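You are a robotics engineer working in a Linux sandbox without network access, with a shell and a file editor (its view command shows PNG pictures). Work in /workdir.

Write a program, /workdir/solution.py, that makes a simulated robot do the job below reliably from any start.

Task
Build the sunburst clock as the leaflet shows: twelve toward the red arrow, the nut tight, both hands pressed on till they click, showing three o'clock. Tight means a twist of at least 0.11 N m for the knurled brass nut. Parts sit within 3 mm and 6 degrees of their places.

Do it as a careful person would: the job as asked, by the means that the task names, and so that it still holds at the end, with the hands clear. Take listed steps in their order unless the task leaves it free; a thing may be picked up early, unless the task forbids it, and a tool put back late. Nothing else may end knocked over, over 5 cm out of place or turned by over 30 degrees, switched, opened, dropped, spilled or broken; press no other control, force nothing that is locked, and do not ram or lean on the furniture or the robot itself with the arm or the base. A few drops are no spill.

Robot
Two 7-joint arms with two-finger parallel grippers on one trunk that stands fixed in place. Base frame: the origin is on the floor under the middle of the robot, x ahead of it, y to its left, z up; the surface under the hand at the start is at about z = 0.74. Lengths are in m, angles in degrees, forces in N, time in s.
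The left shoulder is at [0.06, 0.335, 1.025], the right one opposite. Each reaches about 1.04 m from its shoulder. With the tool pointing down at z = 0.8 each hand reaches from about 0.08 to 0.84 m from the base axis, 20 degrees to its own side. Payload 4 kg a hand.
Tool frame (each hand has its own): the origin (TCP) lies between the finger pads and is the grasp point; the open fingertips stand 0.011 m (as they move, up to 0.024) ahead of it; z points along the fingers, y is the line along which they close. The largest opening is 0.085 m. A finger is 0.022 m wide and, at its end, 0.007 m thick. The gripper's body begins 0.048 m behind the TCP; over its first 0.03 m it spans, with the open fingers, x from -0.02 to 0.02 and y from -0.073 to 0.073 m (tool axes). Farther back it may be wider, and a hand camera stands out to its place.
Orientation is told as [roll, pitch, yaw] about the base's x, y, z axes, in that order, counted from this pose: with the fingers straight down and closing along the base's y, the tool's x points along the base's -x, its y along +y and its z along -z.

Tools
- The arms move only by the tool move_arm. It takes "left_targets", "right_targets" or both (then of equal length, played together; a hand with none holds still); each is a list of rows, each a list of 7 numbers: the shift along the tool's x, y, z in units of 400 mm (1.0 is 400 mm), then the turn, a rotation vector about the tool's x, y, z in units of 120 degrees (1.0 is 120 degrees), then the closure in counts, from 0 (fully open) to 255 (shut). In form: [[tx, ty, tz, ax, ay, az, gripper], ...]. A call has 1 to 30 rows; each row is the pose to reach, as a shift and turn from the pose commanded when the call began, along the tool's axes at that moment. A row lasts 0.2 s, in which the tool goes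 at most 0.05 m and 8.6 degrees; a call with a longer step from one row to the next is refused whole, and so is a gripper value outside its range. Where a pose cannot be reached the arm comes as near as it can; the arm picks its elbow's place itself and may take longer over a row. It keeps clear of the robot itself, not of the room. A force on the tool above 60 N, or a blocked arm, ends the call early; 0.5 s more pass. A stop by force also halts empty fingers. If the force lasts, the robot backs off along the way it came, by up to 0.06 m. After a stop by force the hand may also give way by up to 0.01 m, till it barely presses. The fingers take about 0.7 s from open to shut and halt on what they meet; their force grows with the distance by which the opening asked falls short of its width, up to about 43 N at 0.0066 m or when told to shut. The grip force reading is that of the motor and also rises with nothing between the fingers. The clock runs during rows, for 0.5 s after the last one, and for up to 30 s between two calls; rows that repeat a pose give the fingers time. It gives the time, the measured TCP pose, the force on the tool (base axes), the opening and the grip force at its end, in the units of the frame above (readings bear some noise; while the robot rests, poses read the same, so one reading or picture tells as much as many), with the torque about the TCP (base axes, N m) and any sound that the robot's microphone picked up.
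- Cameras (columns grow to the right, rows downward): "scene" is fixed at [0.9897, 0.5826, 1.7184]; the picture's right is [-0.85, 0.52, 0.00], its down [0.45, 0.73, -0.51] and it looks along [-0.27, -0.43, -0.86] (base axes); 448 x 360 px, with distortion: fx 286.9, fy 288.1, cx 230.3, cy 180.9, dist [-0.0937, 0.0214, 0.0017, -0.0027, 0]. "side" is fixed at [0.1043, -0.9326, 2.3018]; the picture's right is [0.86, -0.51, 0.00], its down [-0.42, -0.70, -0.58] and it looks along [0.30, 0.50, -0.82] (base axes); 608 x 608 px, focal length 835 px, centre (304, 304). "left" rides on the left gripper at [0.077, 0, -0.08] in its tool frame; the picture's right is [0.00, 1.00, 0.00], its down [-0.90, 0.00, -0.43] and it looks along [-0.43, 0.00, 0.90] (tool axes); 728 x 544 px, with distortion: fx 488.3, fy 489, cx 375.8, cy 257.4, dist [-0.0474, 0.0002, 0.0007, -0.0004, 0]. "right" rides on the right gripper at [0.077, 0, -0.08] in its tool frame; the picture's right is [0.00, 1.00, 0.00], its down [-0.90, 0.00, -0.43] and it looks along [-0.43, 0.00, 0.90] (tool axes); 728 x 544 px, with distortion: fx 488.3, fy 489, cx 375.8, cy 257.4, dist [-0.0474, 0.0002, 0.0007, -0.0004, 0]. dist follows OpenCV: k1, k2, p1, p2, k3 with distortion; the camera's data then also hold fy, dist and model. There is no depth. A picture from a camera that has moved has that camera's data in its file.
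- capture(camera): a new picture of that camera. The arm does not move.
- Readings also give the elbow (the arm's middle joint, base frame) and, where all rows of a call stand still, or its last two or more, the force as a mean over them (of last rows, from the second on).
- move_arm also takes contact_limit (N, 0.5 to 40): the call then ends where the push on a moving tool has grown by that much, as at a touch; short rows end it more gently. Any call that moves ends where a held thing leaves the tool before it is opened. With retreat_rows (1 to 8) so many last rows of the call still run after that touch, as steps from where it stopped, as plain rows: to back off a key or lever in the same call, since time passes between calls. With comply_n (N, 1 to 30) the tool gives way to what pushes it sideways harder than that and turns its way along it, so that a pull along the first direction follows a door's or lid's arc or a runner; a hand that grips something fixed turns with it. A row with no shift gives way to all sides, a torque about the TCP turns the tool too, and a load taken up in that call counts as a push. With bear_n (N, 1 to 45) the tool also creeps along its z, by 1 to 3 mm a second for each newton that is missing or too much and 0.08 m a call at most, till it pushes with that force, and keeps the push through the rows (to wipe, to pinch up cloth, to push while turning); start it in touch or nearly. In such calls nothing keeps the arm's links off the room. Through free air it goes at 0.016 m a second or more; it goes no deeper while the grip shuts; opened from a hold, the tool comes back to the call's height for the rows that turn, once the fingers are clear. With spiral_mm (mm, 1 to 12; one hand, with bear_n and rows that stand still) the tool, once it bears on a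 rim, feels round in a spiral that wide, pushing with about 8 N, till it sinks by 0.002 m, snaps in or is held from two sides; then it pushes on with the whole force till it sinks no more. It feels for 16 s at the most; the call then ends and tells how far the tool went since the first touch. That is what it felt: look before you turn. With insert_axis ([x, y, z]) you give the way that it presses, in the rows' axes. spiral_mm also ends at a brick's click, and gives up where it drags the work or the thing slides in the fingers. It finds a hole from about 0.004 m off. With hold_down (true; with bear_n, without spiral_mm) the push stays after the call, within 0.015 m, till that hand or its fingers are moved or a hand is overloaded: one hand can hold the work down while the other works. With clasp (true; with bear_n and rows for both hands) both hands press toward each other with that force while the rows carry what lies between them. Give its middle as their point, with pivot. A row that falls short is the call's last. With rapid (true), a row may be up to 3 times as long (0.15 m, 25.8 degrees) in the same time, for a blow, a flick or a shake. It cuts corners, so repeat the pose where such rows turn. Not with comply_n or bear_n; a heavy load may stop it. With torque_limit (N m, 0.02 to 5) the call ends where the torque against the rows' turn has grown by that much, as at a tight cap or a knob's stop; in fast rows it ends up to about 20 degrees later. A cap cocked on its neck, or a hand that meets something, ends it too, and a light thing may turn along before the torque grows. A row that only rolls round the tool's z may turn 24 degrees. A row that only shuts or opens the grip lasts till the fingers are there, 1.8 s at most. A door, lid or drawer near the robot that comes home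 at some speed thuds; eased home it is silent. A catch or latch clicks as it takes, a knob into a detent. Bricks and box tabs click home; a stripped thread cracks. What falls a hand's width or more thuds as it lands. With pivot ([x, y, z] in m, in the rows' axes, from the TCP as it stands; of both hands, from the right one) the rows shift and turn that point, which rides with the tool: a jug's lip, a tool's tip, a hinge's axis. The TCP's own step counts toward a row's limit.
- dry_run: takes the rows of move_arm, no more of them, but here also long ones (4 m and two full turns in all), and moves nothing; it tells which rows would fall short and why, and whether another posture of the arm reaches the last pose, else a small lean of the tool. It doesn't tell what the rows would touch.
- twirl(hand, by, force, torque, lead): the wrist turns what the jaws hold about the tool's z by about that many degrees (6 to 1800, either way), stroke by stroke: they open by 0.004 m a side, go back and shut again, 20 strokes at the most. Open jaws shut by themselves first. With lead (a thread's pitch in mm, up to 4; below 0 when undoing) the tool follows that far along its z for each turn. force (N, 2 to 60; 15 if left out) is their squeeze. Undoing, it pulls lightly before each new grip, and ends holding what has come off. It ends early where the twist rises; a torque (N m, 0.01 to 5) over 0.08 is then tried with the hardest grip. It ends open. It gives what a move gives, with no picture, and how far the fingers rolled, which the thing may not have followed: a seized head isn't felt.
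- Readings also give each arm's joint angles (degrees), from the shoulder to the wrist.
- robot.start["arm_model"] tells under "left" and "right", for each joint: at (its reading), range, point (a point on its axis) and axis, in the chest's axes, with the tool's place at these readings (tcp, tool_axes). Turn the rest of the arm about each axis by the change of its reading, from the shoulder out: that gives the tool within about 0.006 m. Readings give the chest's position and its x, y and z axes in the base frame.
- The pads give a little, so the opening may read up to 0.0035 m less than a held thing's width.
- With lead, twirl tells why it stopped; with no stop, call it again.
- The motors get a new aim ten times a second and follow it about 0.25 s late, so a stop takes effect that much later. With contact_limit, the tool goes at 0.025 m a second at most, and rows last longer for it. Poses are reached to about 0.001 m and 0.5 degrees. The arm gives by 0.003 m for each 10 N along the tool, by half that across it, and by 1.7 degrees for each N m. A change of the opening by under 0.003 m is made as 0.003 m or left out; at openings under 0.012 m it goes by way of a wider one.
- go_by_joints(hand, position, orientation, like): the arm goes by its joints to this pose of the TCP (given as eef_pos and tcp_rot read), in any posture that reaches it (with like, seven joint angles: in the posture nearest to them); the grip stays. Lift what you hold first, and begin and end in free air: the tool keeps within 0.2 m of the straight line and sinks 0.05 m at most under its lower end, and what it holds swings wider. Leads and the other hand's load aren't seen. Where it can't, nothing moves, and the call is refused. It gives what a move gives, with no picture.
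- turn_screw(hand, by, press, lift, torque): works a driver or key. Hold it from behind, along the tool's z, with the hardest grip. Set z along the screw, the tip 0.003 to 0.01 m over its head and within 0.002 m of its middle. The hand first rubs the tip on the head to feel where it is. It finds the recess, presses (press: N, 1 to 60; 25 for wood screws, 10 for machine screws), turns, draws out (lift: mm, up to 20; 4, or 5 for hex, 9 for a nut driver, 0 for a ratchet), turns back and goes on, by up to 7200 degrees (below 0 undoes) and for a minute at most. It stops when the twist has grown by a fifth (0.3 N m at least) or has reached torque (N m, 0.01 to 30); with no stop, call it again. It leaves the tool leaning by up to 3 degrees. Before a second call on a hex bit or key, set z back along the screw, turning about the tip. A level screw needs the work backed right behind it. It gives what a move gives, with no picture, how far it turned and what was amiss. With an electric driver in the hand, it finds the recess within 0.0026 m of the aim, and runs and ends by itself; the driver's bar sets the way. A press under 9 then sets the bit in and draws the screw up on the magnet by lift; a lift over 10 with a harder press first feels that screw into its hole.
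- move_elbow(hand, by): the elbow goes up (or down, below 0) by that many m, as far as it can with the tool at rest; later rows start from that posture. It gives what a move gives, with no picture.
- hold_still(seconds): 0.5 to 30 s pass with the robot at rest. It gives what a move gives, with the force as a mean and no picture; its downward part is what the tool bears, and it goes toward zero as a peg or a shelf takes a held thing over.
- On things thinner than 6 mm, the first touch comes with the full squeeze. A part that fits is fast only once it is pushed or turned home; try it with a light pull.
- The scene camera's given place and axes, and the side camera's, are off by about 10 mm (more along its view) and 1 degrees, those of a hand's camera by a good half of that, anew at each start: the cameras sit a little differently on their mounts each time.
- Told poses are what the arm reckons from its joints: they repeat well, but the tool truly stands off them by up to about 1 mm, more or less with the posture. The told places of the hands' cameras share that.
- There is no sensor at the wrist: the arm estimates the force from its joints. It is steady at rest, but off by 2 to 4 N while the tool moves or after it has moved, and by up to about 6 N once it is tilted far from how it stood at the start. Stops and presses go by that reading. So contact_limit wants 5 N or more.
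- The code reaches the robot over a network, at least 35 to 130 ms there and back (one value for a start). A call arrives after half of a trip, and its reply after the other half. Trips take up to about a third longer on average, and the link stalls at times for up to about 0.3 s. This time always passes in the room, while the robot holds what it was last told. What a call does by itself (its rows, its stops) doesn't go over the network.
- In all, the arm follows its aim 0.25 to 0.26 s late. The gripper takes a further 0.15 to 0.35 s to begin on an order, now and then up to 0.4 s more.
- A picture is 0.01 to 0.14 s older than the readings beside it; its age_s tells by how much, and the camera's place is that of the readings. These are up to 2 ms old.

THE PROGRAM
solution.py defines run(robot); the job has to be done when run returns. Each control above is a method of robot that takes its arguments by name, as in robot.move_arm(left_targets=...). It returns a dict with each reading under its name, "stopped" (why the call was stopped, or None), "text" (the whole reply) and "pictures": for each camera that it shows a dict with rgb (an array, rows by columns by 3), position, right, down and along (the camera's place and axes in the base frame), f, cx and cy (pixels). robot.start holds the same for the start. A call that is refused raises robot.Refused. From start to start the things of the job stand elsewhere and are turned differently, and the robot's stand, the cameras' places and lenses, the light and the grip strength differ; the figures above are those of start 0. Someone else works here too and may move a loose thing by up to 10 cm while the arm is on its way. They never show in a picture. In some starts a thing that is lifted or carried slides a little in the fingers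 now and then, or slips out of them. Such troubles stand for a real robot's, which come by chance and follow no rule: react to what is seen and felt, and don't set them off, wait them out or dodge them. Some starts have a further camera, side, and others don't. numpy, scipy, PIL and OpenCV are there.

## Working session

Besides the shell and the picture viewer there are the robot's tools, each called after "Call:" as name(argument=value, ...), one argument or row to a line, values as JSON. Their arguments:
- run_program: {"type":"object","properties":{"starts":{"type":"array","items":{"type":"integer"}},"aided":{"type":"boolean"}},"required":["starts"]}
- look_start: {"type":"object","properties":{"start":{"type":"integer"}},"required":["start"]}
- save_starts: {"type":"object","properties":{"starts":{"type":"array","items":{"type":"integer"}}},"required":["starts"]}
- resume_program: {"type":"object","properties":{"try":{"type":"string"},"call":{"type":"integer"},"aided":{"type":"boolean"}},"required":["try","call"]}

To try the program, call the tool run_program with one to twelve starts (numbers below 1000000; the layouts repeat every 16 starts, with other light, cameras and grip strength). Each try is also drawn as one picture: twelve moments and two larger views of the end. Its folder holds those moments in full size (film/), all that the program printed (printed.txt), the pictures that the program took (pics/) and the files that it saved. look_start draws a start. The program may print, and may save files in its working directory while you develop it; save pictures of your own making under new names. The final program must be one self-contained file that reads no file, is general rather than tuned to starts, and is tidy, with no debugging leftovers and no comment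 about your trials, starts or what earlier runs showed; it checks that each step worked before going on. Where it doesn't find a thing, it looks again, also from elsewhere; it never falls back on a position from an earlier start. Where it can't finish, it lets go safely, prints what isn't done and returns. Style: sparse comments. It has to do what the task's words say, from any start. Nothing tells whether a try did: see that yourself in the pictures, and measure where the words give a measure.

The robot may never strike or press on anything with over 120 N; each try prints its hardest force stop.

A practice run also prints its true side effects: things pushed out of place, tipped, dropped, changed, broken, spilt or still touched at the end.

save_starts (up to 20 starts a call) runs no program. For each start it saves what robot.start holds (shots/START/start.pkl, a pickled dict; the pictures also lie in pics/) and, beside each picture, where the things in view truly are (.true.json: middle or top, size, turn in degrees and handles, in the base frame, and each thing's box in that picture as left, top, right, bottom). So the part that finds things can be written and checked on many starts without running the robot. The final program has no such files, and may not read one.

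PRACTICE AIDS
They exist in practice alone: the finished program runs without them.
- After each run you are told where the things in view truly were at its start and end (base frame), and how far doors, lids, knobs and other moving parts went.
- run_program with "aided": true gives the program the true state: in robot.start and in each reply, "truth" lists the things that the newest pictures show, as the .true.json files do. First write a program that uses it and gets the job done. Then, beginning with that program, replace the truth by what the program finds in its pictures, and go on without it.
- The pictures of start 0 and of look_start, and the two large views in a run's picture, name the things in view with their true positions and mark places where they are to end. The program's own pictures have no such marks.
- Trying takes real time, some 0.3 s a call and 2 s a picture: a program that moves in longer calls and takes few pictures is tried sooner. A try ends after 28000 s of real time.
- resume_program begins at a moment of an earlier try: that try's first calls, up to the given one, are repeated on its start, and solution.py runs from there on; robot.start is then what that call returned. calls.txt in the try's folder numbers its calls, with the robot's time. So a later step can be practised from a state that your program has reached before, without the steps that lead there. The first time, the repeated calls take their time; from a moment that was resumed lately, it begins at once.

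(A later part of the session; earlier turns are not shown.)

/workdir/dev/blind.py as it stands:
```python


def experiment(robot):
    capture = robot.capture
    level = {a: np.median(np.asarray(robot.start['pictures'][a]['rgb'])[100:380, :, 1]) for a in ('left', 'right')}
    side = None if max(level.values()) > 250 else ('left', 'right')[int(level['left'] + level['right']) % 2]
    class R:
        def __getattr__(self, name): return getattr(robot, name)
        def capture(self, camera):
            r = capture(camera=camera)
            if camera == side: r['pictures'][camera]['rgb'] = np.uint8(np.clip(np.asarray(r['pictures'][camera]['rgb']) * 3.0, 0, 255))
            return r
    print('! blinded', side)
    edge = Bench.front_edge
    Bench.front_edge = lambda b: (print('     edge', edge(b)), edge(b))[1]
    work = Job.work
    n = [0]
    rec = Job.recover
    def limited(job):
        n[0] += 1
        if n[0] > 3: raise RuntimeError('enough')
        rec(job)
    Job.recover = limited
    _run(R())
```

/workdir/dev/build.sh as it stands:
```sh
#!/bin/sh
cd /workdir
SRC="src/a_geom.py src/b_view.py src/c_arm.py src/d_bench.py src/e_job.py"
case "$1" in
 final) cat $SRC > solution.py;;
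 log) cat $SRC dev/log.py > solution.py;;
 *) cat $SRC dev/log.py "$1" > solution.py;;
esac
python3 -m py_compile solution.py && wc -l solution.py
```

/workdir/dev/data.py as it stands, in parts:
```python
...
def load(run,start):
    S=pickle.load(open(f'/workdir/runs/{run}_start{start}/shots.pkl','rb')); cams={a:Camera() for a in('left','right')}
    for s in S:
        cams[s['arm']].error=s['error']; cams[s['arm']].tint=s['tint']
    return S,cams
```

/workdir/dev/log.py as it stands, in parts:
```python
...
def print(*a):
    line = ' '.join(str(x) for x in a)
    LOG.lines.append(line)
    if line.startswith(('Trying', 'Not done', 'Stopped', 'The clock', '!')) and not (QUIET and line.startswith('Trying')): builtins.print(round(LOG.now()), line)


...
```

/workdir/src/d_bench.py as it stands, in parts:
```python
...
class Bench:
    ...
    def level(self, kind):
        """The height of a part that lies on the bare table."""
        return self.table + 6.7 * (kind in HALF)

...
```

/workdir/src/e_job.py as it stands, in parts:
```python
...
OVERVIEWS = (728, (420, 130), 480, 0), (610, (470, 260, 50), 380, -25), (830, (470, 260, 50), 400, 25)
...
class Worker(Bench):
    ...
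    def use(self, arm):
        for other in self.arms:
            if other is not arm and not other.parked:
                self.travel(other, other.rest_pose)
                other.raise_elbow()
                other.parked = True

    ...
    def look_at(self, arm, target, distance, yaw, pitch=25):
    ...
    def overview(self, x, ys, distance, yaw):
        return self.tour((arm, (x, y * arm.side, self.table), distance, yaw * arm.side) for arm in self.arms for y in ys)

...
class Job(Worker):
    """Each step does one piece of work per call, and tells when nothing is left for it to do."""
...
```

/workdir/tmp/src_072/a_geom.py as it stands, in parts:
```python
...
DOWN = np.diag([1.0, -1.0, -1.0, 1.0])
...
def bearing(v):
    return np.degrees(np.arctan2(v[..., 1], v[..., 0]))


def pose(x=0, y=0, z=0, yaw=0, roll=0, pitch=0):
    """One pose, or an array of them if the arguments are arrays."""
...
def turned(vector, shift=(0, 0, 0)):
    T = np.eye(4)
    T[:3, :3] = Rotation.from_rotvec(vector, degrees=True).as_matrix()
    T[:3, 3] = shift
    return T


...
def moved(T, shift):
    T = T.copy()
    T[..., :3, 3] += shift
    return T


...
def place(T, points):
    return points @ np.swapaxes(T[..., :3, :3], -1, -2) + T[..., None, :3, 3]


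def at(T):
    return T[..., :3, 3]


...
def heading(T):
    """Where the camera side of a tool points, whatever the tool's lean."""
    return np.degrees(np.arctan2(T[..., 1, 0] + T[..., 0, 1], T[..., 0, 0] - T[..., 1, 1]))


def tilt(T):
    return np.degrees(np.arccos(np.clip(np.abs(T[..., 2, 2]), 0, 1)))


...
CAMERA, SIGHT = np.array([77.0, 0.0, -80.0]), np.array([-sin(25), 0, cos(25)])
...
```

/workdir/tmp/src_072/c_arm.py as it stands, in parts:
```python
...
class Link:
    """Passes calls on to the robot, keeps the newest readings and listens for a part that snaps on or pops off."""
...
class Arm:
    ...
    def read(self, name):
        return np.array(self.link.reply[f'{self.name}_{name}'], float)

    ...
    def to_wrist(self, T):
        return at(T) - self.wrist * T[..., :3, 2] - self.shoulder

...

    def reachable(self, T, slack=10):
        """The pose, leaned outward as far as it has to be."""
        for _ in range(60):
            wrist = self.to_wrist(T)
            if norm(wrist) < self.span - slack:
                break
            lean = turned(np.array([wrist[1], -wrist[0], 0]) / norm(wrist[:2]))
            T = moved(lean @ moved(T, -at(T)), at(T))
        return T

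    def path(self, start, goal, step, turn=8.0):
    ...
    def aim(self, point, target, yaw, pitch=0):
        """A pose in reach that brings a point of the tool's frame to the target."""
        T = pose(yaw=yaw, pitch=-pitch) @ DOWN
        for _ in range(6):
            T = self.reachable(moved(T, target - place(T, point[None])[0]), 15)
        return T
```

Call:
run_program(
  starts=[70014,356,352,358,354,357],
  aided=true,
)

```text
start 70014: the program ran to its end; ended at 767 s after 420 calls; force stops 0; side effects: none; picture: runs/075_start70014/film.png
truly, at the start (base frame, m): long gold ray middle [0.565, 0.329, 0.758], turned -88.0 degrees; long gold ray middle [0.567, 0.277, 0.758], turned -88.0 degrees; long gold ray middle [0.568, 0.225, 0.758], turned -88.0 degrees; long gold ray middle [0.57, 0.173, 0.758], turned -88.0 degrees; short brown ray middle [0.586, -0.261, 0.758], turned -94.0 degrees; short brown ray middle [0.582, -0.313, 0.758], turned -94.0 degrees; short brown ray middle [0.579, -0.365, 0.758], turned -94.0 degrees; short brown ray middle [0.576, -0.417, 0.758], turned -94.0 degrees; clock dial middle [0.787, 0.145, 0.747], turned -120.0 degrees; plaited bezel middle [0.771, -0.273, 0.746], turned 16.0 degrees; knurled brass nut middle [0.642, 0.106, 0.744], turned 166.0 degrees; short red hand middle [0.753, -0.513, 0.744], turned -177.0 degrees; long black hand middle [0.505, -0.338, 0.744], turned -176.0 degrees; ray rest middle [0.578, -0.339, 0.749], turned -94.0 degrees; ray rest middle [0.565, 0.251, 0.749], turned -88.0 degrees; clock hub middle [0.695, -0.05, 0.778], turned -90.0 degrees
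truly, at the end (base frame, m): long gold ray middle [0.697, -0.148, 0.766], turned -177.0 degrees; long gold ray middle [0.695, 0.05, 0.764], turned 4.0 degrees; long gold ray middle [0.597, -0.05, 0.765], turned 91.0 degrees; long gold ray middle [0.795, -0.05, 0.766], turned -92.0 degrees; short brown ray middle [0.755, 0.009, 0.766], turned -44.0 degrees; short brown ray middle [0.637, -0.108, 0.765], turned 135.0 degrees; short brown ray middle [0.755, -0.108, 0.765], turned -134.0 degrees; short brown ray middle [0.638, 0.009, 0.767], turned 45.0 degrees; clock dial middle [0.696, -0.049, 0.784], turned -90.0 degrees; plaited bezel middle [0.696, -0.048, 0.784], turned 93.0 degrees; knurled brass nut middle [0.696, -0.049, 0.795], turned -151.0 degrees; short red hand middle [0.696, -0.063, 0.805], turned -89.0 degrees; long black hand middle [0.717, -0.049, 0.813], turned -89.0 degrees; ray rest middle [0.577, -0.34, 0.749], turned -94.0 degrees; ray rest middle [0.564, 0.251, 0.749], turned -88.0 degrees
0 ! blinded None
767 The clock is built.

start 356: the program ran to its end; ended at 766 s after 448 calls; force stops 0; side effects: none; picture: runs/075_start356/film.png
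truly, at the start (base frame, m): long gold ray middle [0.6, 0.449, 0.758], turned -83.0 degrees; long gold ray middle [0.607, 0.397, 0.758], turned -83.0 degrees; long gold ray middle [0.613, 0.346, 0.758], turned -83.0 degrees; long gold ray middle [0.619, 0.294, 0.758], turned -83.0 degrees; short brown ray middle [0.639, -0.096, 0.758], turned -89.0 degrees; short brown ray middle [0.64, -0.148, 0.758], turned -89.0 degrees; short brown ray middle [0.64, -0.2, 0.758], turned -89.0 degrees; short brown ray middle [0.641, -0.252, 0.758], turned -89.0 degrees; clock dial middle [0.77, 0.407, 0.747], turned -146.0 degrees; plaited bezel middle [0.795, -0.12, 0.746], turned 36.0 degrees; knurled brass nut middle [0.501, 0.432, 0.744], turned 129.0 degrees; short red hand middle [0.576, 0.098, 0.744], turned -15.0 degrees; long black hand middle [0.767, -0.309, 0.744], turned -1.0 degrees; clock hub middle [0.695, 0.15, 0.778], turned -90.0 degrees; ray rest middle [0.607, 0.371, 0.749], turned -83.0 degrees; ray rest middle [0.638, -0.174, 0.749], turned -89.0 degrees
truly, at the end (base frame, m): long gold ray middle [0.696, 0.249, 0.764], turned -1.0 degrees; long gold ray middle [0.696, 0.051, 0.766], turned -179.0 degrees; long gold ray middle [0.795, 0.151, 0.766], turned -88.0 degrees; long gold ray middle [0.597, 0.151, 0.765], turned 91.0 degrees; short brown ray middle [0.755, 0.208, 0.766], turned -46.0 degrees; short brown ray middle [0.637, 0.091, 0.765], turned 134.0 degrees; short brown ray middle [0.755, 0.092, 0.765], turned -135.0 degrees; short brown ray middle [0.637, 0.208, 0.767], turned 46.0 degrees; clock dial middle [0.696, 0.15, 0.785], turned -90.0 degrees; plaited bezel middle [0.659, -0.381, 0.746], turned 39.0 degrees; knurled brass nut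 middle [0.501, 0.432, 0.744], turned 129.0 degrees; short red hand middle [0.576, 0.098, 0.744], turned -15.0 degrees; long black hand middle [0.767, -0.309, 0.744], turned -1.0 degrees; ray rest middle [0.607, 0.371, 0.749], turned -83.0 degrees
0 ! blinded left
438 Trying again: a part slipped from the fingers (dial)
574 Trying again: the right arm did not get where it was sent
684 Trying again: the right arm did not get where it was sent
746 Trying again: the right arm did not get where it was sent
746 Stopped: enough
766 Not done: bezel: not in place; nut: not in place; short red hand: not in place; long black hand: not in place

start 352: the program ran to its end; ended at 85 s after 51 calls; force stops 0; side effects: none; picture: runs/075_start352/film.png
truly, at the start (base frame, m): long gold ray middle [0.709, 0.273, 0.758], turned -84.0 degrees; long gold ray middle [0.715, 0.222, 0.758], turned -84.0 degrees; long gold ray middle [0.72, 0.17, 0.758], turned -84.0 degrees; long gold ray middle [0.725, 0.118, 0.758], turned -84.0 degrees; short brown ray middle [0.598, -0.279, 0.758], turned -74.0 degrees; short brown ray middle [0.612, -0.329, 0.758], turned -74.0 degrees; short brown ray middle [0.626, -0.379, 0.758], turned -74.0 degrees; short brown ray middle [0.64, -0.429, 0.758], turned -74.0 degrees; clock dial middle [0.871, 0.425, 0.747], turned -131.0 degrees; plaited bezel middle [0.796, -0.217, 0.746], turned -55.0 degrees; knurled brass nut middle [0.507, 0.168, 0.744], turned 114.0 degrees; short red hand middle [0.518, -0.319, 0.744], turned -92.0 degrees; long black hand middle [0.575, -0.032, 0.744], turned 21.0 degrees; ray rest middle [0.715, 0.196, 0.749], turned -84.0 degrees; clock hub middle [0.695, 0.0, 0.778], turned -90.0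 degrees; ray rest middle [0.617, -0.355, 0.749], turned -74.0 degrees
truly, at the end (base frame, m): long gold ray middle [0.709, 0.273, 0.758], turned -84.0 degrees; long gold ray middle [0.715, 0.222, 0.758], turned -84.0 degrees; long gold ray middle [0.72, 0.17, 0.758], turned -84.0 degrees; long gold ray middle [0.725, 0.118, 0.758], turned -84.0 degrees; short brown ray middle [0.598, -0.279, 0.758], turned -74.0 degrees; short brown ray middle [0.612, -0.329, 0.758], turned -74.0 degrees; short brown ray middle [0.626, -0.379, 0.758], turned -74.0 degrees; short brown ray middle [0.64, -0.429, 0.758], turned -74.0 degrees; clock dial middle [0.871, 0.425, 0.747], turned -131.0 degrees; plaited bezel middle [0.796, -0.217, 0.746], turned -55.0 degrees; knurled brass nut middle [0.507, 0.168, 0.744], turned 114.0 degrees; short red hand middle [0.518, -0.319, 0.744], turned -92.0 degrees; long black hand middle [0.575, -0.032, 0.744], turned 21.0 degrees; ray rest middle [0.617, -0.355, 0.749], turned -74.0 degrees
0 ! blinded right
77 Stopped: the hub could not be seen from enough sides
85 Not done: long gold rays: not in place; short brown rays: not in place; dial: not in place; bezel: not in place; nut: not in place; short red hand: not in place; long black hand: not in place

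start 358: the program ran to its end; ended at 88 s after 54 calls; force stops 0; side effects: none; picture: runs/075_start358/film.png
truly, at the start (base frame, m): long gold ray middle [0.673, 0.285, 0.758], turned -92.0 degrees; long gold ray middle [0.671, 0.233, 0.758], turned -92.0 degrees; long gold ray middle [0.669, 0.181, 0.758], turned -92.0 degrees; long gold ray middle [0.666, 0.129, 0.758], turned -92.0 degrees; short brown ray middle [0.581, -0.283, 0.758], turned -89.0 degrees; short brown ray middle [0.582, -0.335, 0.758], turned -89.0 degrees; short brown ray middle [0.583, -0.387, 0.758], turned -89.0 degrees; short brown ray middle [0.583, -0.439, 0.758], turned -89.0 degrees; clock dial middle [0.827, 0.138, 0.747], turned 123.0 degrees; plaited bezel middle [0.796, -0.231, 0.746], turned -173.0 degrees; knurled brass nut middle [0.597, 0.349, 0.744], turned -53.0 degrees; short red hand middle [0.567, -0.186, 0.744], turned 157.0 degrees; long black hand middle [0.671, -0.442, 0.744], turned -156.0 degrees; ray rest middle [0.58, -0.361, 0.749], turned -89.0 degrees; clock hub middle [0.695, -0.05, 0.778], turned -90.0 degrees; ray rest middle [0.667, 0.207, 0.749], turned -92.0 degrees
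truly, at the end (base frame, m): long gold ray middle [0.673, 0.285, 0.758], turned -92.0 degrees; long gold ray middle [0.671, 0.233, 0.758], turned -92.0 degrees; long gold ray middle [0.669, 0.181, 0.758], turned -92.0 degrees; long gold ray middle [0.666, 0.129, 0.758], turned -92.0 degrees; short brown ray middle [0.581, -0.283, 0.758], turned -89.0 degrees; short brown ray middle [0.582, -0.335, 0.758], turned -89.0 degrees; short brown ray middle [0.583, -0.387, 0.758], turned -89.0 degrees; short brown ray middle [0.583, -0.439, 0.758], turned -89.0 degrees; clock dial middle [0.827, 0.138, 0.747], turned 123.0 degrees; plaited bezel middle [0.796, -0.231, 0.746], turned -173.0 degrees; knurled brass nut middle [0.597, 0.349, 0.744], turned -53.0 degrees; short red hand middle [0.567, -0.186, 0.744], turned 157.0 degrees; long black hand middle [0.671, -0.442, 0.744], turned -156.0 degrees; ray rest middle [0.58, -0.361, 0.749], turned -89.0 degrees; ray rest middle [0.667, 0.207, 0.749], turned -92.0 degrees
0 ! blinded right
81 Stopped: the hub could not be seen from enough sides
88 Not done: long gold rays: not in place; short brown rays: not in place; dial: not in place; bezel: not in place; nut: not in place; short red hand: not in place; long black hand: not in place

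start 354: the program ran to its end; ended at 851 s after 487 calls; force stops 0; side effects: none; picture: runs/075_start354/film.png
truly, at the start (base frame, m): long gold ray middle [0.565, 0.404, 0.758], turned -57.0 degrees; long gold ray middle [0.594, 0.36, 0.758], turned -57.0 degrees; long gold ray middle [0.622, 0.316, 0.758], turned -57.0 degrees; long gold ray middle [0.65, 0.273, 0.758], turned -57.0 degrees; short brown ray middle [0.566, -0.215, 0.758], turned -95.0 degrees; short brown ray middle [0.561, -0.266, 0.758], turned -95.0 degrees; short brown ray middle [0.557, -0.318, 0.758], turned -95.0 degrees; short brown ray middle [0.552, -0.37, 0.758], turned -95.0 degrees; clock dial middle [0.822, 0.374, 0.747], turned -77.0 degrees; plaited bezel middle [0.716, -0.146, 0.746], turned 20.0 degrees; knurled brass nut middle [0.639, 0.492, 0.744], turned -169.0 degrees; short red hand middle [0.878, -0.012, 0.744], turned -45.0 degrees; long black hand middle [0.76, -0.282, 0.744], turned 106.0 degrees; ray rest middle [0.606, 0.337, 0.749], turned -57.0 degrees; clock hub middle [0.695, 0.05, 0.778], turned -90.0 degrees; ray rest middle [0.556, -0.292, 0.749], turned -95.0 degrees
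truly, at the end (base frame, m): long gold ray middle [0.794, 0.05, 0.766], turned -90.0 degrees; long gold ray middle [0.694, 0.148, 0.764], turned 0.0 degrees; long gold ray middle [0.694, -0.049, 0.766], turned 178.0 degrees; long gold ray middle [0.596, 0.048, 0.765], turned 94.0 degrees; short brown ray middle [0.753, 0.108, 0.766], turned -42.0 degrees; short brown ray middle [0.754, -0.009, 0.765], turned -135.0 degrees; short brown ray middle [0.636, -0.009, 0.765], turned 138.0 degrees; short brown ray middle [0.637, 0.108, 0.767], turned 45.0 degrees; clock dial middle [0.695, 0.049, 0.785], turned -90.0 degrees; plaited bezel middle [0.706, -0.395, 0.746], turned 20.0 degrees; knurled brass nut middle [0.639, 0.492, 0.744], turned -169.0 degrees; short red hand middle [0.878, -0.012, 0.744], turned -45.0 degrees; long black hand middle [0.76, -0.282, 0.744], turned 106.0 degrees; ray rest middle [0.605, 0.336, 0.749], turned -57.0 degrees; ray rest middle [0.556, -0.291, 0.749], turned -95.0 degrees
0 ! blinded left
213 Trying again: a part slipped from the fingers (long gold rays)
607 Trying again: a part slipped from the fingers (dial)
760 Trying again: a part slipped from the fingers (dial)
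833 Trying again: the right arm did not get where it was sent
833 Stopped: enough
851 Not done: bezel: not in place; nut: not in place; short red hand: not in place; long black hand: not in place

start 357: the program ran to its end; ended at 1102 s after 573 calls; force stops 0; side effects: none; picture: runs/075_start357/film.png
truly, at the start (base frame, m): long gold ray middle [0.642, 0.389, 0.758], turned -75.0 degrees; long gold ray middle [0.656, 0.339, 0.758], turned -75.0 degrees; long gold ray middle [0.67, 0.289, 0.758], turned -75.0 degrees; long gold ray middle [0.683, 0.239, 0.758], turned -75.0 degrees; short brown ray middle [0.595, -0.183, 0.758], turned -90.0 degrees; short brown ray middle [0.595, -0.235, 0.758], turned -90.0 degrees; short brown ray middle [0.595, -0.287, 0.758], turned -90.0 degrees; short brown ray middle [0.595, -0.339, 0.758], turned -90.0 degrees; clock dial middle [0.878, 0.293, 0.747], turned 153.0 degrees; plaited bezel middle [0.745, -0.257, 0.746], turned 105.0 degrees; knurled brass nut middle [0.61, 0.07, 0.744], turned -97.0 degrees; short red hand middle [0.594, 0.001, 0.744], turned 62.0 degrees; long black hand middle [0.631, -0.064, 0.744], turned -69.0 degrees; ray rest middle [0.66, 0.313, 0.749], turned -75.0 degrees; clock hub middle [0.745, 0.05, 0.778], turned -90.0 degrees; ray rest middle [0.592, -0.261, 0.749], turned -90.0 degrees
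truly, at the end (base frame, m): long gold ray middle [0.744, 0.149, 0.764], turned 1.0 degrees; long gold ray middle [0.646, 0.048, 0.765], turned 93.0 degrees; long gold ray middle [0.746, -0.05, 0.766], turned -180.0 degrees; long gold ray middle [0.845, 0.05, 0.766], turned -90.0 degrees; short brown ray middle [0.806, -0.009, 0.765], turned -132.0 degrees; short brown ray middle [0.686, 0.108, 0.767], turned 47.0 degrees; short brown ray middle [0.805, 0.109, 0.766], turned -46.0 degrees; short brown ray middle [0.687, -0.01, 0.765], turned 139.0 degrees; clock dial middle [0.746, 0.049, 0.784], turned -89.0 degrees; plaited bezel middle [0.746, 0.048, 0.784], turned 165.0 degrees; knurled brass nut middle [0.746, 0.05, 0.795], turned -31.0 degrees; short red hand middle [0.746, 0.037, 0.805], turned -90.0 degrees; long black hand middle [0.767, 0.051, 0.813], turned -87.0 degrees; ray rest middle [0.591, -0.26, 0.749], turned -90.0 degrees; ray rest middle [0.66, 0.313, 0.749], turned -75.0 degrees
0 ! blinded right
1102 The clock is built.
```

```bash
cd /workdir; for s in 352 358; do echo == $s; grep -v "shot " runs/075_start$s/log.txt | cut -c1-230 | head -20; done; for s in 356 354; do echo == $s; grep -v "shot " runs/075_start$s/log.txt | grep -v "^     hub\|forces\|stock" | cut -c1-220 | tail -32; done; echo; grep -v "shot " runs/075_start70014/log.txt | grep "take\|edge\|forces\|twist" | cut -c1-120
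```

```text
== 352
! blinded right
  go left [690.  -6. 865.] -168 4 miss [-5.3  4.5 85.4] [-18.5  -1.3 106.7] [  1.  74. -99.  63. -89. -89. 175.]
  go left [684.  -8. 937.] -99 12 miss [14.2 -1.7 16.8] [-14.8  -0.3  36.1] [  1.  74. -99.  63. -89. -89. 175.]
  go left [690.  -6. 865.] -168 4 miss [-5.8  5.3 85.3] [-18.9  -1.3 106.7] [   1.   74. -100.   64.  -88.  -90.  175.]
  go left [684.  -8. 937.] -99 12 miss [13.9 -1.  16.9] [-15.1  -0.4  36.1] [   1.   74. -100.   64.  -88.  -90.  175.]
Stopped: the hub could not be seen from enough sides
      83 stopped in row 14 (left hand): the arm was blocked (upper arm on something outside); the commanded pose is now []
      84 stopped in row 1 (left hand): the arm was blocked; the commanded pose is now the measured one []
      85 stopped in row 1 (left hand): the arm was blocked; the commanded pose is now the measured one []
  go left [ 400.  520. 1020.] 25 0 miss [ 1.1 -8.1 -0.7] [-0.  -0.3  0.2] [ -71.   63. -115.   96. -121. -109.  119.]
Not done: long gold rays: not in place; short brown rays: not in place; dial: not in place; bezel: not in place; nut: not in place; short red hand: not in place; long black hand: not in place
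peak MB 160
== 358
! blinded right
  go left [684. -42. 865.] -171 7 miss [-10.    7.3  85.7] [-16.2  -1.  108.5] [  6.  74. -99.  60. -87. -89. 175.]
  go left [676. -44. 936.] -102 14 miss [ 9.6  1.6 17.3] [-14.2   0.4  37.9] [  6.  74. -99.  60. -87. -89. 175.]
  go left [684. -42. 865.] -171 7 miss [-9.2  8.4 85.3] [-16.3  -0.9 108.6] [   6.   75. -102.   60.  -85.  -91.  176.]
  go left [676. -44. 936.] -102 14 miss [10.5  2.6 16.7] [-14.3   0.4  37.9] [   6.   75. -102.   60.  -85.  -91.  176.]
Stopped: the hub could not be seen from enough sides
      85 stopped in row 14 (left hand): the arm was blocked (upper arm on something outside); the commanded pose is now []
      87 stopped in row 3 (left hand): the arm was blocked (upper arm on something outside); the commanded pose is now  []
      88 stopped in row 2 (left hand): the arm was blocked; the commanded pose is now the measured one []
  go left [ 400.  520. 1020.] 25 0 miss [  34.8 -129.8  -27.8] [ 1.3 -0.6 10.7] [ -56.   62. -110.   99. -122. -101.   92.]
Not done: long gold rays: not in place; short brown rays: not in place; dial: not in place; bezel: not in place; nut: not in place; short red hand: not in place; long black hand: not in place
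peak MB 160
== 356
     held [0. 0. 0.] 0.0
     seat -0.7,-0.6,0.0 0.2,0.5,-0.4 0.2,-0.3,0.0 0.6,0.3,1.6
 536 turn dial
 536 take dial r c9 [696 150 778] 18/18
 553 take bezel r c5 [ 795 -120  740] 12/12
     again True [ 0.5 -0.3  0. ] 0.0
  go right [686.  87. 897.] -5 13 miss [ -54.5 -165.3  -11.3] [-1.5  0.4  8.4] [  40.   77.  101.   40.   89.  -95. -176.]
     seat
Trying again: the right arm did not get where it was sent
 574 put_away
      577 stopped in row 9 (right hand): the held thing left the tool; the commanded pose is now the measured one []
  go right [ 663. -443.  880.] 8 12 miss [-48.8 135.8  -2.5] [ 0.1 -0.6 -1.5] [  35.   74.   97.   75.   95.  -92. -133.]
  go right [ 707. -226.  916.] -88 0 miss [-34.3  93.4 165.4] [-17.5 -15.7  76.1] [  48.   63.  113.   57.   97. -102. -175.]
 608 put_aside bezel
 608 take bezel r c30 [ 705 -194  747] 10/0
     held [0. 0. 0.] 0.0
 661 take bezel r c5 [ 660 -381  740] 12/12
     again True [0.5 0.3 0. ] 0.0
  go right [685.  87. 897.] -5 13 miss [   4.4 -116.3    2.1] [-1.   0.1  4.3] [  54.   77.  102.   58.   93.  -94. -176.]
     seat
Trying again: the right arm did not get where it was sent
 684 put_away
 723 take bezel r c5 [ 659 -380  740] 12/12
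     again True [-0.1  0.2  0. ] 0.0
  go right [685.  87. 897.] -5 13 miss [  -7.8 -164.6   -1.7] [ 1.   0.4 -3.3] [  54.   80.  109.   65.   90.  -99. -176.]
     seat
Trying again: the right arm did not get where it was sent
Stopped: enough
 746 put_away
      754 stopped in row 12 (right hand): the force on the tool changed by as much as was asked; the commanded pose now  []
Not done: bezel: not in place; nut: not in place; short red hand: not in place; long black hand: not in place
peak MB 211
== 354
     again True [1.4 2.4 0. ] 0.1
     held [-0.2  0.   0. ] 0.0
 579 take dial l c17 [822 374 740] 9/9
     again True [0.  0.1 0. ] -0.3
      607 stopped in row 9 (left hand): the held thing left the tool; the commanded pose is now the measured one []
  go left [693.  51. 871.] -10 9 miss [-28.3 104.7  -6.2] [-1.  -0.4  4. ] [ 21.  55.  13.  52. -10.  64.  -5.]
     seat
Trying again: a part slipped from the fingers (dial)
  go right [709. 107. 888.] -64 33 miss [ -99.4 -178.3  191.4] [14.  -7.7 58.2] [  52.   66.  118.   61.   90. -100. -175.]
 645 put_aside dial
 645 take dial r c42 [763 183 740] 30/30
     held [0. 0. 0.] 0.0
 694 right_hub
  go right [683.   7. 931.] -69 10 miss [ -89.6 -107.7  148.6] [ -6.1 -14.8  61.4] [  50.   64.  115.   56.   94. -102. -175.]
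 716 take dial r c2 [ 721 -201  740] 9/9
     again True [-0.5  0.5  0. ] -0.7
     held [0.1 0.  0. ] 0.0
      743 stopped in row 11 (right hand): the force on the tool changed by as much as was asked; the commanded pose now  []
      760 None ['the right tool went since the first touch: [-0.0001, 0.0011, 0.0048]']
     seat -0.1,0.3,0.0 0.3,-0.0,0.0 -0.0,0.3,0.1 0.2,-0.0,5.3
Trying again: a part slipped from the fingers (dial)
 791 turn dial
 791 take dial r c5 [695  50 778] 6/6
 811 take bezel r c0 [ 706 -396  740] 0/0
     again True [0.4 0.5 0. ] 0.0
  go right [641.  17. 889.] -60 0 miss [-151.9 -240.8   -1.4] [-0.  -0.1 34.6] [  32.   80.  108.   60.   90. -110. -176.]
     seat
Trying again: the right arm did not get where it was sent
Stopped: enough
 833 put_away
Not done: bezel: not in place; nut: not in place; short red hand: not in place; long black hand: not in place
peak MB 217

 126 take long r c23 [570 174 757] 20/21
     forces 1.4(0.3) 2.1(-0.2) 4.5(1.0)
 157 take long r c22 [568 226 757] 11/5
     forces 0.4(-0.1) -0.5(-0.4) 1.4(0.7)
 196 take long r c22 [567 278 757] 14/11
     forces -2.0(0.3) -1.8(0.7) 1.8(1.3)
 230 take long r c28 [565 330 757] 21/15
     forces 1.1(-0.3) -0.4(0.2) 2.6(0.2)
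 267 take short r c34 [ 585 -261  757] 10/27
     forces 1.5(0.4) 0.1(-0.1) 0.2(0.6)
 302 take short r c31 [ 582 -313  757] 0/0
     forces 1.1(-0.4) 0.2(0.2) 2.7(1.0)
 340 take short r c29 [ 579 -365  757] 5/16
     forces 1.1(0.1) 2.4(0.1) 3.2(0.5)
 373 take short r c27 [ 575 -417  757] 0/0
     forces -0.7(-0.2) 0.6(-0.3) 1.3(1.2)
 411 take dial r c13 [787 144 740] 30/30
 443 take bezel r c0 [ 770 -274  740] 0/0
 474 take nut r c1 [643 107 740] 4/4
     edge 479
 504 take nut r c0 [696 -50 791] 0/0
     twist 0.4 -0.02 (-29, 37.3, 0.27) False
     twist 0.15 -0.12 (0, 36.7, -0.11) True
     twist 0.15 -0.13 (-2, 36.7, -0.09) True
 640 take red r c4 [ 766 -513  740] 4/4
     edge 479
 692 take black r c3 [ 504 -316  740] 0/0
     edge 479
```

```bash
cd /workdir; grep "go \|edge" runs/075_start357/log.txt | head; cat > dev/exp_flip.py <<'E'


def experiment(robot):
    job = Job(robot)
    def watch(name):
        f = getattr(Arm, name)
        def g(a, *x, **o):
            try: return f(a, *x, **o)
            finally: print('   ', a.name[0], name, at(a.tool).round(), 'head', round(heading(a.tool)), 'tilt', round(tilt(a.tool)), 'slack', round(a.span - norm(a.to_wrist(a.tool))), a.read('joint angles').round())
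        setattr(Arm, name, g)
    watch('go'); watch('raise_elbow')
    Arm.look = lambda a: print('  look')
    job.use(None)
    k = int(np.sum(robot.start['pictures']['scene']['rgb'])) % 2
    for blind in (job.arms[1], job.arms[0]):
        for a in job.arms: a.camera.blind = a is blind
        print('blind', blind.name)
        job.overview(*OVERVIEWS[0])
        for p in ((822, 374, 740), (600, 449, 757), (770, 407, 740), (501, 432, 740), (750, 513, 740)):
            p = np.array(p, float) * (1, blind.side, 1)
            print('far', p)
            with suppress(Trouble): job.look_at(blind, p, 280, bearing(p - blind.shoulder))
            with suppress(Trouble): job.use(None)
E
dev/build.sh dev/exp_flip.py
```

```text
     edge 530
     edge 530
     edge 530
     edge 530
     edge 530
1943 solution.py
```

Call:
run_program(
  starts=[352],
  aided=true,
)

```text
start 352: the program ran to its end; ended at 172 s after 63 calls; force stops 0; side effects: none; picture: runs/076_start352/film.png
truly, at the start (base frame, m): long gold ray middle [0.709, 0.273, 0.758], turned -84.0 degrees; long gold ray middle [0.715, 0.222, 0.758], turned -84.0 degrees; long gold ray middle [0.72, 0.17, 0.758], turned -84.0 degrees; long gold ray middle [0.725, 0.118, 0.758], turned -84.0 degrees; short brown ray middle [0.598, -0.279, 0.758], turned -74.0 degrees; short brown ray middle [0.612, -0.329, 0.758], turned -74.0 degrees; short brown ray middle [0.626, -0.379, 0.758], turned -74.0 degrees; short brown ray middle [0.64, -0.429, 0.758], turned -74.0 degrees; clock dial middle [0.871, 0.425, 0.747], turned -131.0 degrees; plaited bezel middle [0.796, -0.217, 0.746], turned -55.0 degrees; knurled brass nut middle [0.507, 0.168, 0.744], turned 114.0 degrees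; short red hand middle [0.518, -0.319, 0.744], turned -92.0 degrees; long black hand middle [0.575, -0.032, 0.744], turned 21.0 degrees; ray rest middle [0.715, 0.196, 0.749], turned -84.0 degrees; clock hub middle [0.695, 0.0, 0.778], turned -90.0 degrees; ray rest middle [0.617, -0.355, 0.749], turned -74.0 degrees
truly, at the end (base frame, m): long gold ray middle [0.709, 0.273, 0.758], turned -84.0 degrees; long gold ray middle [0.715, 0.222, 0.758], turned -84.0 degrees; long gold ray middle [0.72, 0.17, 0.758], turned -84.0 degrees; long gold ray middle [0.725, 0.118, 0.758], turned -84.0 degrees; short brown ray middle [0.597, -0.275, 0.757], turned -75.0 degrees; short brown ray middle [0.612, -0.327, 0.757], turned -75.0 degrees; short brown ray middle [0.626, -0.377, 0.757], turned -75.0 degrees; short brown ray middle [0.639, -0.427, 0.757], turned -75.0 degrees; clock dial middle [0.871, 0.425, 0.747], turned -131.0 degrees; plaited bezel middle [0.796, -0.217, 0.746], turned -55.0 degrees; knurled brass nut middle [0.507, 0.168, 0.744], turned 114.0 degrees; short red hand middle [0.518, -0.319, 0.744], turned -92.0 degrees; long black hand middle [0.575, -0.032, 0.744], turned 21.0 degrees; ray rest middle [0.616, -0.352, 0.749], turned -75.0 degrees
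```

```bash
cd /workdir; cat runs/076_start352/log.txt | cut -c1-150
```

```text
    l go [ 399.  520. 1020.] head 25 tilt 0 slack 241 [-22.  13.   9.  97.  -3.  71.   7.]
    l raise_elbow [ 399.  520. 1020.] head 25 tilt 0 slack 241 [-22.  13.   9.  97.  -3.  71.   7.]
    r go [ 400. -520. 1020.] head -25 tilt 0 slack 243 [-31.  13.  -2.  97.   0.  70.   4.]
    r raise_elbow [ 400. -520. 1020.] head -25 tilt 0 slack 243 [-31.  13.  -2.  97.   0.  70.   4.]
blind right
    l go [ 693.  419. 1114.] head 0 tilt 25 slack 104 [-10.  28.   0.  62.  -4.  65.  11.]
  look
    l go [ 692.  130. 1115.] head 0 tilt 25 slack 80 [ 23.  32.   3.  55.   8.  69. -22.]
  look
    l go [ 541. -207.  990.] head -40 tilt 68 slack 289 [ 56.  37.  10. 108.   2. -32. -14.]
  look
    l go [ 666.  -78. 1108.] head -52 tilt 32 slack 62 [ 20.  40. -25.  48.  10.  63.  15.]
  look
far [ 822. -374.  740.]
    l go [ 716. -274.  865.] head -43 tilt 68 slack 125 [ 45.  65.   5.  70.   4. -23.  -8.]
    l go [ 716. -275.  844.] head -43 tilt 68 slack 122 [ 45.  67.   5.  69.   5. -24.  -8.]
  look
    l go [ 717. -275.  864.] head -43 tilt 68 slack 124 [ 44.  65.   4.  70.   5. -23.  -8.]
    l go [ 398.  520. 1021.] head 25 tilt 0 slack 245 [-59.  16. -38.  96.  10.  71.  -6.]
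    l raise_elbow [ 398.  520. 1020.] head 25 tilt 0 slack 244 [-39.  13. -11.  97.   2.  70.   2.]
far [ 600. -449.  757.]
    l go [ 550. -375.  912.] head -56 tilt 43 slack 74 [ 48.  59. -17.  54.  27.  27. -16.]
  look
    l go [ 400.  520. 1020.] head 25 tilt 0 slack 244 [-37.  13.  -9.  97.   2.  70.   2.]
    l raise_elbow [ 400.  520. 1020.] head 25 tilt 0 slack 244 [-37.  13.  -9.  97.   2.  70.   2.]
far [ 770. -407.  740.]
    l go [ 677. -309.  863.] head -47 tilt 62 slack 116 [ 45.  64.  -2.  67.  -0. -13.   2.]
    l go [ 677. -311.  858.] head -46 tilt 62 slack 113 [ 46.  64.  -1.  66.  -2. -12.   2.]
  look
    l go [ 676. -311.  865.] head -46 tilt 62 slack 114 [ 46.  63.  -1.  66.  -2. -11.   2.]
    l go [ 400.  520. 1020.] head 25 tilt 0 slack 244 [-38.  13. -11.  97.   3.  70.   1.]
    l raise_elbow [ 400.  520. 1020.] head 25 tilt 0 slack 244 [-38.  13. -11.  97.   3.  70.   1.]
far [ 501. -432.  740.]
    l go [ 478. -390.  913.] head -60 tilt 29 slack 29 [ 53.  64. -29.  35.  31.  56. -10.]
  look
    l go [ 399.  520. 1020.] head 25 tilt 0 slack 243 [-41.  13. -15.  96.   4.  70.   1.]
    l raise_elbow [ 399.  520. 1020.] head 25 tilt 0 slack 243 [-41.  13. -15.  96.   4.  70.   1.]
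far [ 750. -513.  740.]
    l go [ 644. -381.  864.] head -51 tilt 85 slack 105 [ 34.  83. -40.  63.   8. -43.  35.]
  go left [ 643. -382.  796.] -51 85 miss [-6.7 -0.5 -1.1] [ 0.   0.9 -0.4] [ 35.  90. -40.  58.  12. -43.  33.]
    l go [ 644. -383.  803.] head -51 tilt 84 slack 88 [ 35.  90. -40.  58.  12. -43.  33.]
    l go [ 643. -384.  865.] head -51 tilt 84 slack 103 [ 34.  83. -41.  63.   7. -42.  36.]
    l go [ 400.  521. 1020.] head 25 tilt 0 slack 243 [-40.  13. -13.  96.   3.  70.   1.]
    l raise_elbow [ 400.  521. 1020.] head 25 tilt 0 slack 243 [-40.  13. -13.  96.   3.  70.   1.]
blind left
    r go [540. 208. 989.] head 40 tilt 68 slack 287 [ 24.  44. -40. 106. -27. -39.  38.]
  look
    r go [ 667.   79. 1107.] head 52 tilt 32 slack 61 [ 34.  38.  10.  49. -18.  64.  28.]
  look
    r go [ 693. -420. 1114.] head 0 tilt 25 slack 106 [  4.  28.  26.  64. -21.  67.  21.]
  look
    r go [ 692. -130. 1116.] head 0 tilt 25 slack 77 [ 35.  34.  29.  55. -10.  70. -12.]
  look
far [822. 374. 740.]
    r go [715. 275. 867.] head 43 tilt 68 slack 124 [ 37.  66. -12.  69.  -8. -23.  18.]
    r go [716. 275. 842.] head 43 tilt 68 slack 122 [ 36.  69. -13.  69.  -6. -25.  18.]
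  look
    r go [715. 274. 864.] head 43 tilt 68 slack 125 [ 36.  66. -12.  70.  -7. -23.  18.]
    r go [ 401. -521. 1018.] head -25 tilt 0 slack 241 [-36.  14.  -8.  96.   1.  70.   3.]
    r raise_elbow [ 401. -521. 1018.] head -25 tilt 0 slack 241 [-36.  14.  -8.  96.   1.  70.   3.]
far [600. 449. 757.]
    r go [549. 377. 911.] head 56 tilt 43 slack 71 [ 49.  59. -16.  53.  25.  28. -14.]
  look
    r go [ 400. -520. 1020.] head -25 tilt 0 slack 242 [-36.  13.  -9.  96.   2.  70.   3.]
    r raise_elbow [ 400. -520. 1020.] head -25 tilt 0 slack 242 [-36.  13.  -9.  96.   2.  70.   3.]
far [770. 407. 740.]
    r go [676. 310. 866.] head 46 tilt 62 slack 115 [ 46.  63.  -1.  67.  -2. -12.   3.]
    r go [677. 311. 859.] head 46 tilt 62 slack 113 [ 45.  64.  -2.  66.  -2. -12.   3.]
  look
    r go [677. 312. 864.] head 46 tilt 62 slack 113 [ 45.  64.  -2.  66.  -2. -12.   3.]
    r go [ 400. -520. 1021.] head -25 tilt 0 slack 241 [-36.  13.  -9.  96.   2.  71.   2.]
    r raise_elbow [ 400. -520. 1021.] head -25 tilt 0 slack 241 [-36.  13.  -9.  96.   2.  71.   2.]
far [501. 432. 740.]
    r go [476. 391. 911.] head 60 tilt 29 slack 31 [ 53.  64. -28.  36.  31.  55. -10.]
  look
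    r go [ 401. -520. 1020.] head -25 tilt 0 slack 241 [-40.  14. -13.  96.   3.  70.   1.]
    r raise_elbow [ 401. -520. 1020.] head -25 tilt 0 slack 241 [-40.  14. -13.  96.   3.  70.   1.]
far [750. 513. 740.]
    r go [644. 381. 864.] head 51 tilt 85 slack 104 [ 33.  84. -43.  63.   8. -42.  37.]
    r go [643. 381. 797.] head 51 tilt 85 slack 87 [ 34.  91. -41.  57.  14. -44.  33.]
  look
    r go [643. 382. 865.] head 51 tilt 85 slack 104 [ 33.  84. -43.  63.   8. -42.  37.]
    r go [ 400. -521. 1020.] head -25 tilt 0 slack 241 [-38.  14. -11.  96.   3.  71.   2.]
    r raise_elbow [ 400. -521. 1020.] head -25 tilt 0 slack 241 [-38.  14. -11.  96.   3.  71.   2.]
peak MB 109
```

```bash
cd /workdir; python3 - <<'E'
def sub(path, a, b):
    s = open(path).read(); assert s.count(a) == 1, (path, a, s.count(a)); open(path, 'w').write(s.replace(a, b))
A = 'src/c_arm.py'
sub(A, '''    def reachable(self, T, slack=10):
        """The pose, leaned outward as far as it has to be."""
        for _ in range(60):
            wrist = self.to_wrist(T)
            if norm(wrist) < self.span - slack:
                break
            lean = turned(np.array([wrist[1], -wrist[0], 0]) / norm(wrist[:2]))
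            T = moved(lean @ moved(T, -at(T)), at(T))
        return T
''', '''    def reachable(self, T, slack=10, about=None):
        """The pose, leaned outward as far as it has to be, about the TCP or another point."""
        about = at(T) if about is None else np.array(about)
        for _ in range(60):
            wrist = self.to_wrist(T)
            if norm(wrist) < self.span - slack:
                break
            lean = turned(np.array([wrist[1], -wrist[0], 0]) / norm(wrist[:2]))
            T = moved(lean @ moved(T, -about), about)
        return T
''')
sub(A, '''        for _ in range(6):
            T = self.reachable(moved(T, target - place(T, point[None])[0]), 15)
        return T
''', '''        return self.reachable(moved(T, target - place(T, point[None])[0]), 15, target)
''')
sub('dev/blind.py', "    class R:", "    if (level['left'], level['right']) in ((167, 175), (160, 181), (162, 163)): side = None\n    class R:")
sub('dev/blind.py', "n[0] > 3", "n[0] > 4")
E
cat > tmp/t_aim.py <<'E'
import pickle,re
for f in ('a_geom','b_view','c_arm'): exec(open('/workdir/src/%s.py'%f).read())
class Rb: start=pickle.load(open('/workdir/shots/0/start.pkl','rb'))
link=Link(Rb); new=Arm(link,'left')
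def old(self,point,target,yaw,pitch):
    T=pose(yaw=yaw,pitch=-pitch)@DOWN
    for _ in range(6): T=self.reachable(moved(T,target-place(T,point[None])[0]),15)
    return T
for tgt,d,turn,p in [((728,-420,740),480,7,25),((610,-470,740),380,25,25),((830,-470,740),400,-25,25),((830,50,740),400,45,25),((750,-513,740),280,0,25),((822,-374,740),280,0,25),((695,-50,778),185,140,0),((695,-50,778),185,-140,0),((695,-100,778),260,70,10),((745,-100,778),185,140,0),((695,-100,778),330,0,25),((750,-500,760),260,100,0)]:
    tgt=np.array(tgt,float); yaw=bearing(tgt-new.shoulder)+turn
    print(tgt,d,turn,*[(at(T).round(),round(float(tilt(T))),round(float(new.span-norm(new.to_wrist(T))))) for T in (old(new,CAMERA+d*SIGHT,tgt,yaw,p),new.aim(CAMERA+d*SIGHT,tgt,yaw,p))])
E
python3 tmp/t_aim.py; dev/build.sh dev/blind.py
```

```text
[ 728. -420.  740.] 480 7 (array([ 543., -208.,  990.]), 68, 287) (array([ 628., -309., 1086.]), 43, 26)
[ 610. -470.  740.] 380 25 (array([ 512., -332.,  960.]), 54, 161) (array([ 542., -387.,  996.]), 40, 24)
[ 830. -470.  740.] 400 -25 (array([ 641., -275.,  860.]), 82, 181) (array([ 712., -340.,  980.]), 53, 24)
[830.  50. 740.] 400 45 (array([ 753.,   60., 1027.]), 32, 66) (array([ 775.,   48., 1032.]), 28, 15)
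[ 750. -513.  740.] 280 0 (array([ 643., -381.,  796.]), 85, 87) (array([ 674., -419.,  871.]), 56, 19)
[ 822. -374.  740.] 280 0 (array([ 715., -275.,  843.]), 68, 123) (array([ 750., -307.,  889.]), 47, 16)
[695. -50. 778.] 185 140 (array([685., -43., 865.]), 7, 26) (array([687., -44., 865.]), 6, 19)
[695. -50. 778.] 185 -140 (array([685., -45., 865.]), 7, 26) (array([686., -45., 865.]), 6, 19)
[ 695. -100.  778.] 260 70 (array([671., -75., 933.]), 18, 54) (array([680., -82., 935.]), 15, 22)
[ 745. -100.  778.] 185 140 (array([719., -83., 860.]), 20, 49) (array([724., -86., 862.]), 16, 21)
[ 695. -100.  778.] 330 0 (array([ 665.,  -80., 1003.]), 25, 79) (array([ 665.,  -80., 1003.]), 25, 79)
[ 750. -500.  760.] 260 100 (array([ 684., -375.,  834.]), 60, 56) (array([ 693., -385.,  854.]), 51, 16)
1944 solution.py
```

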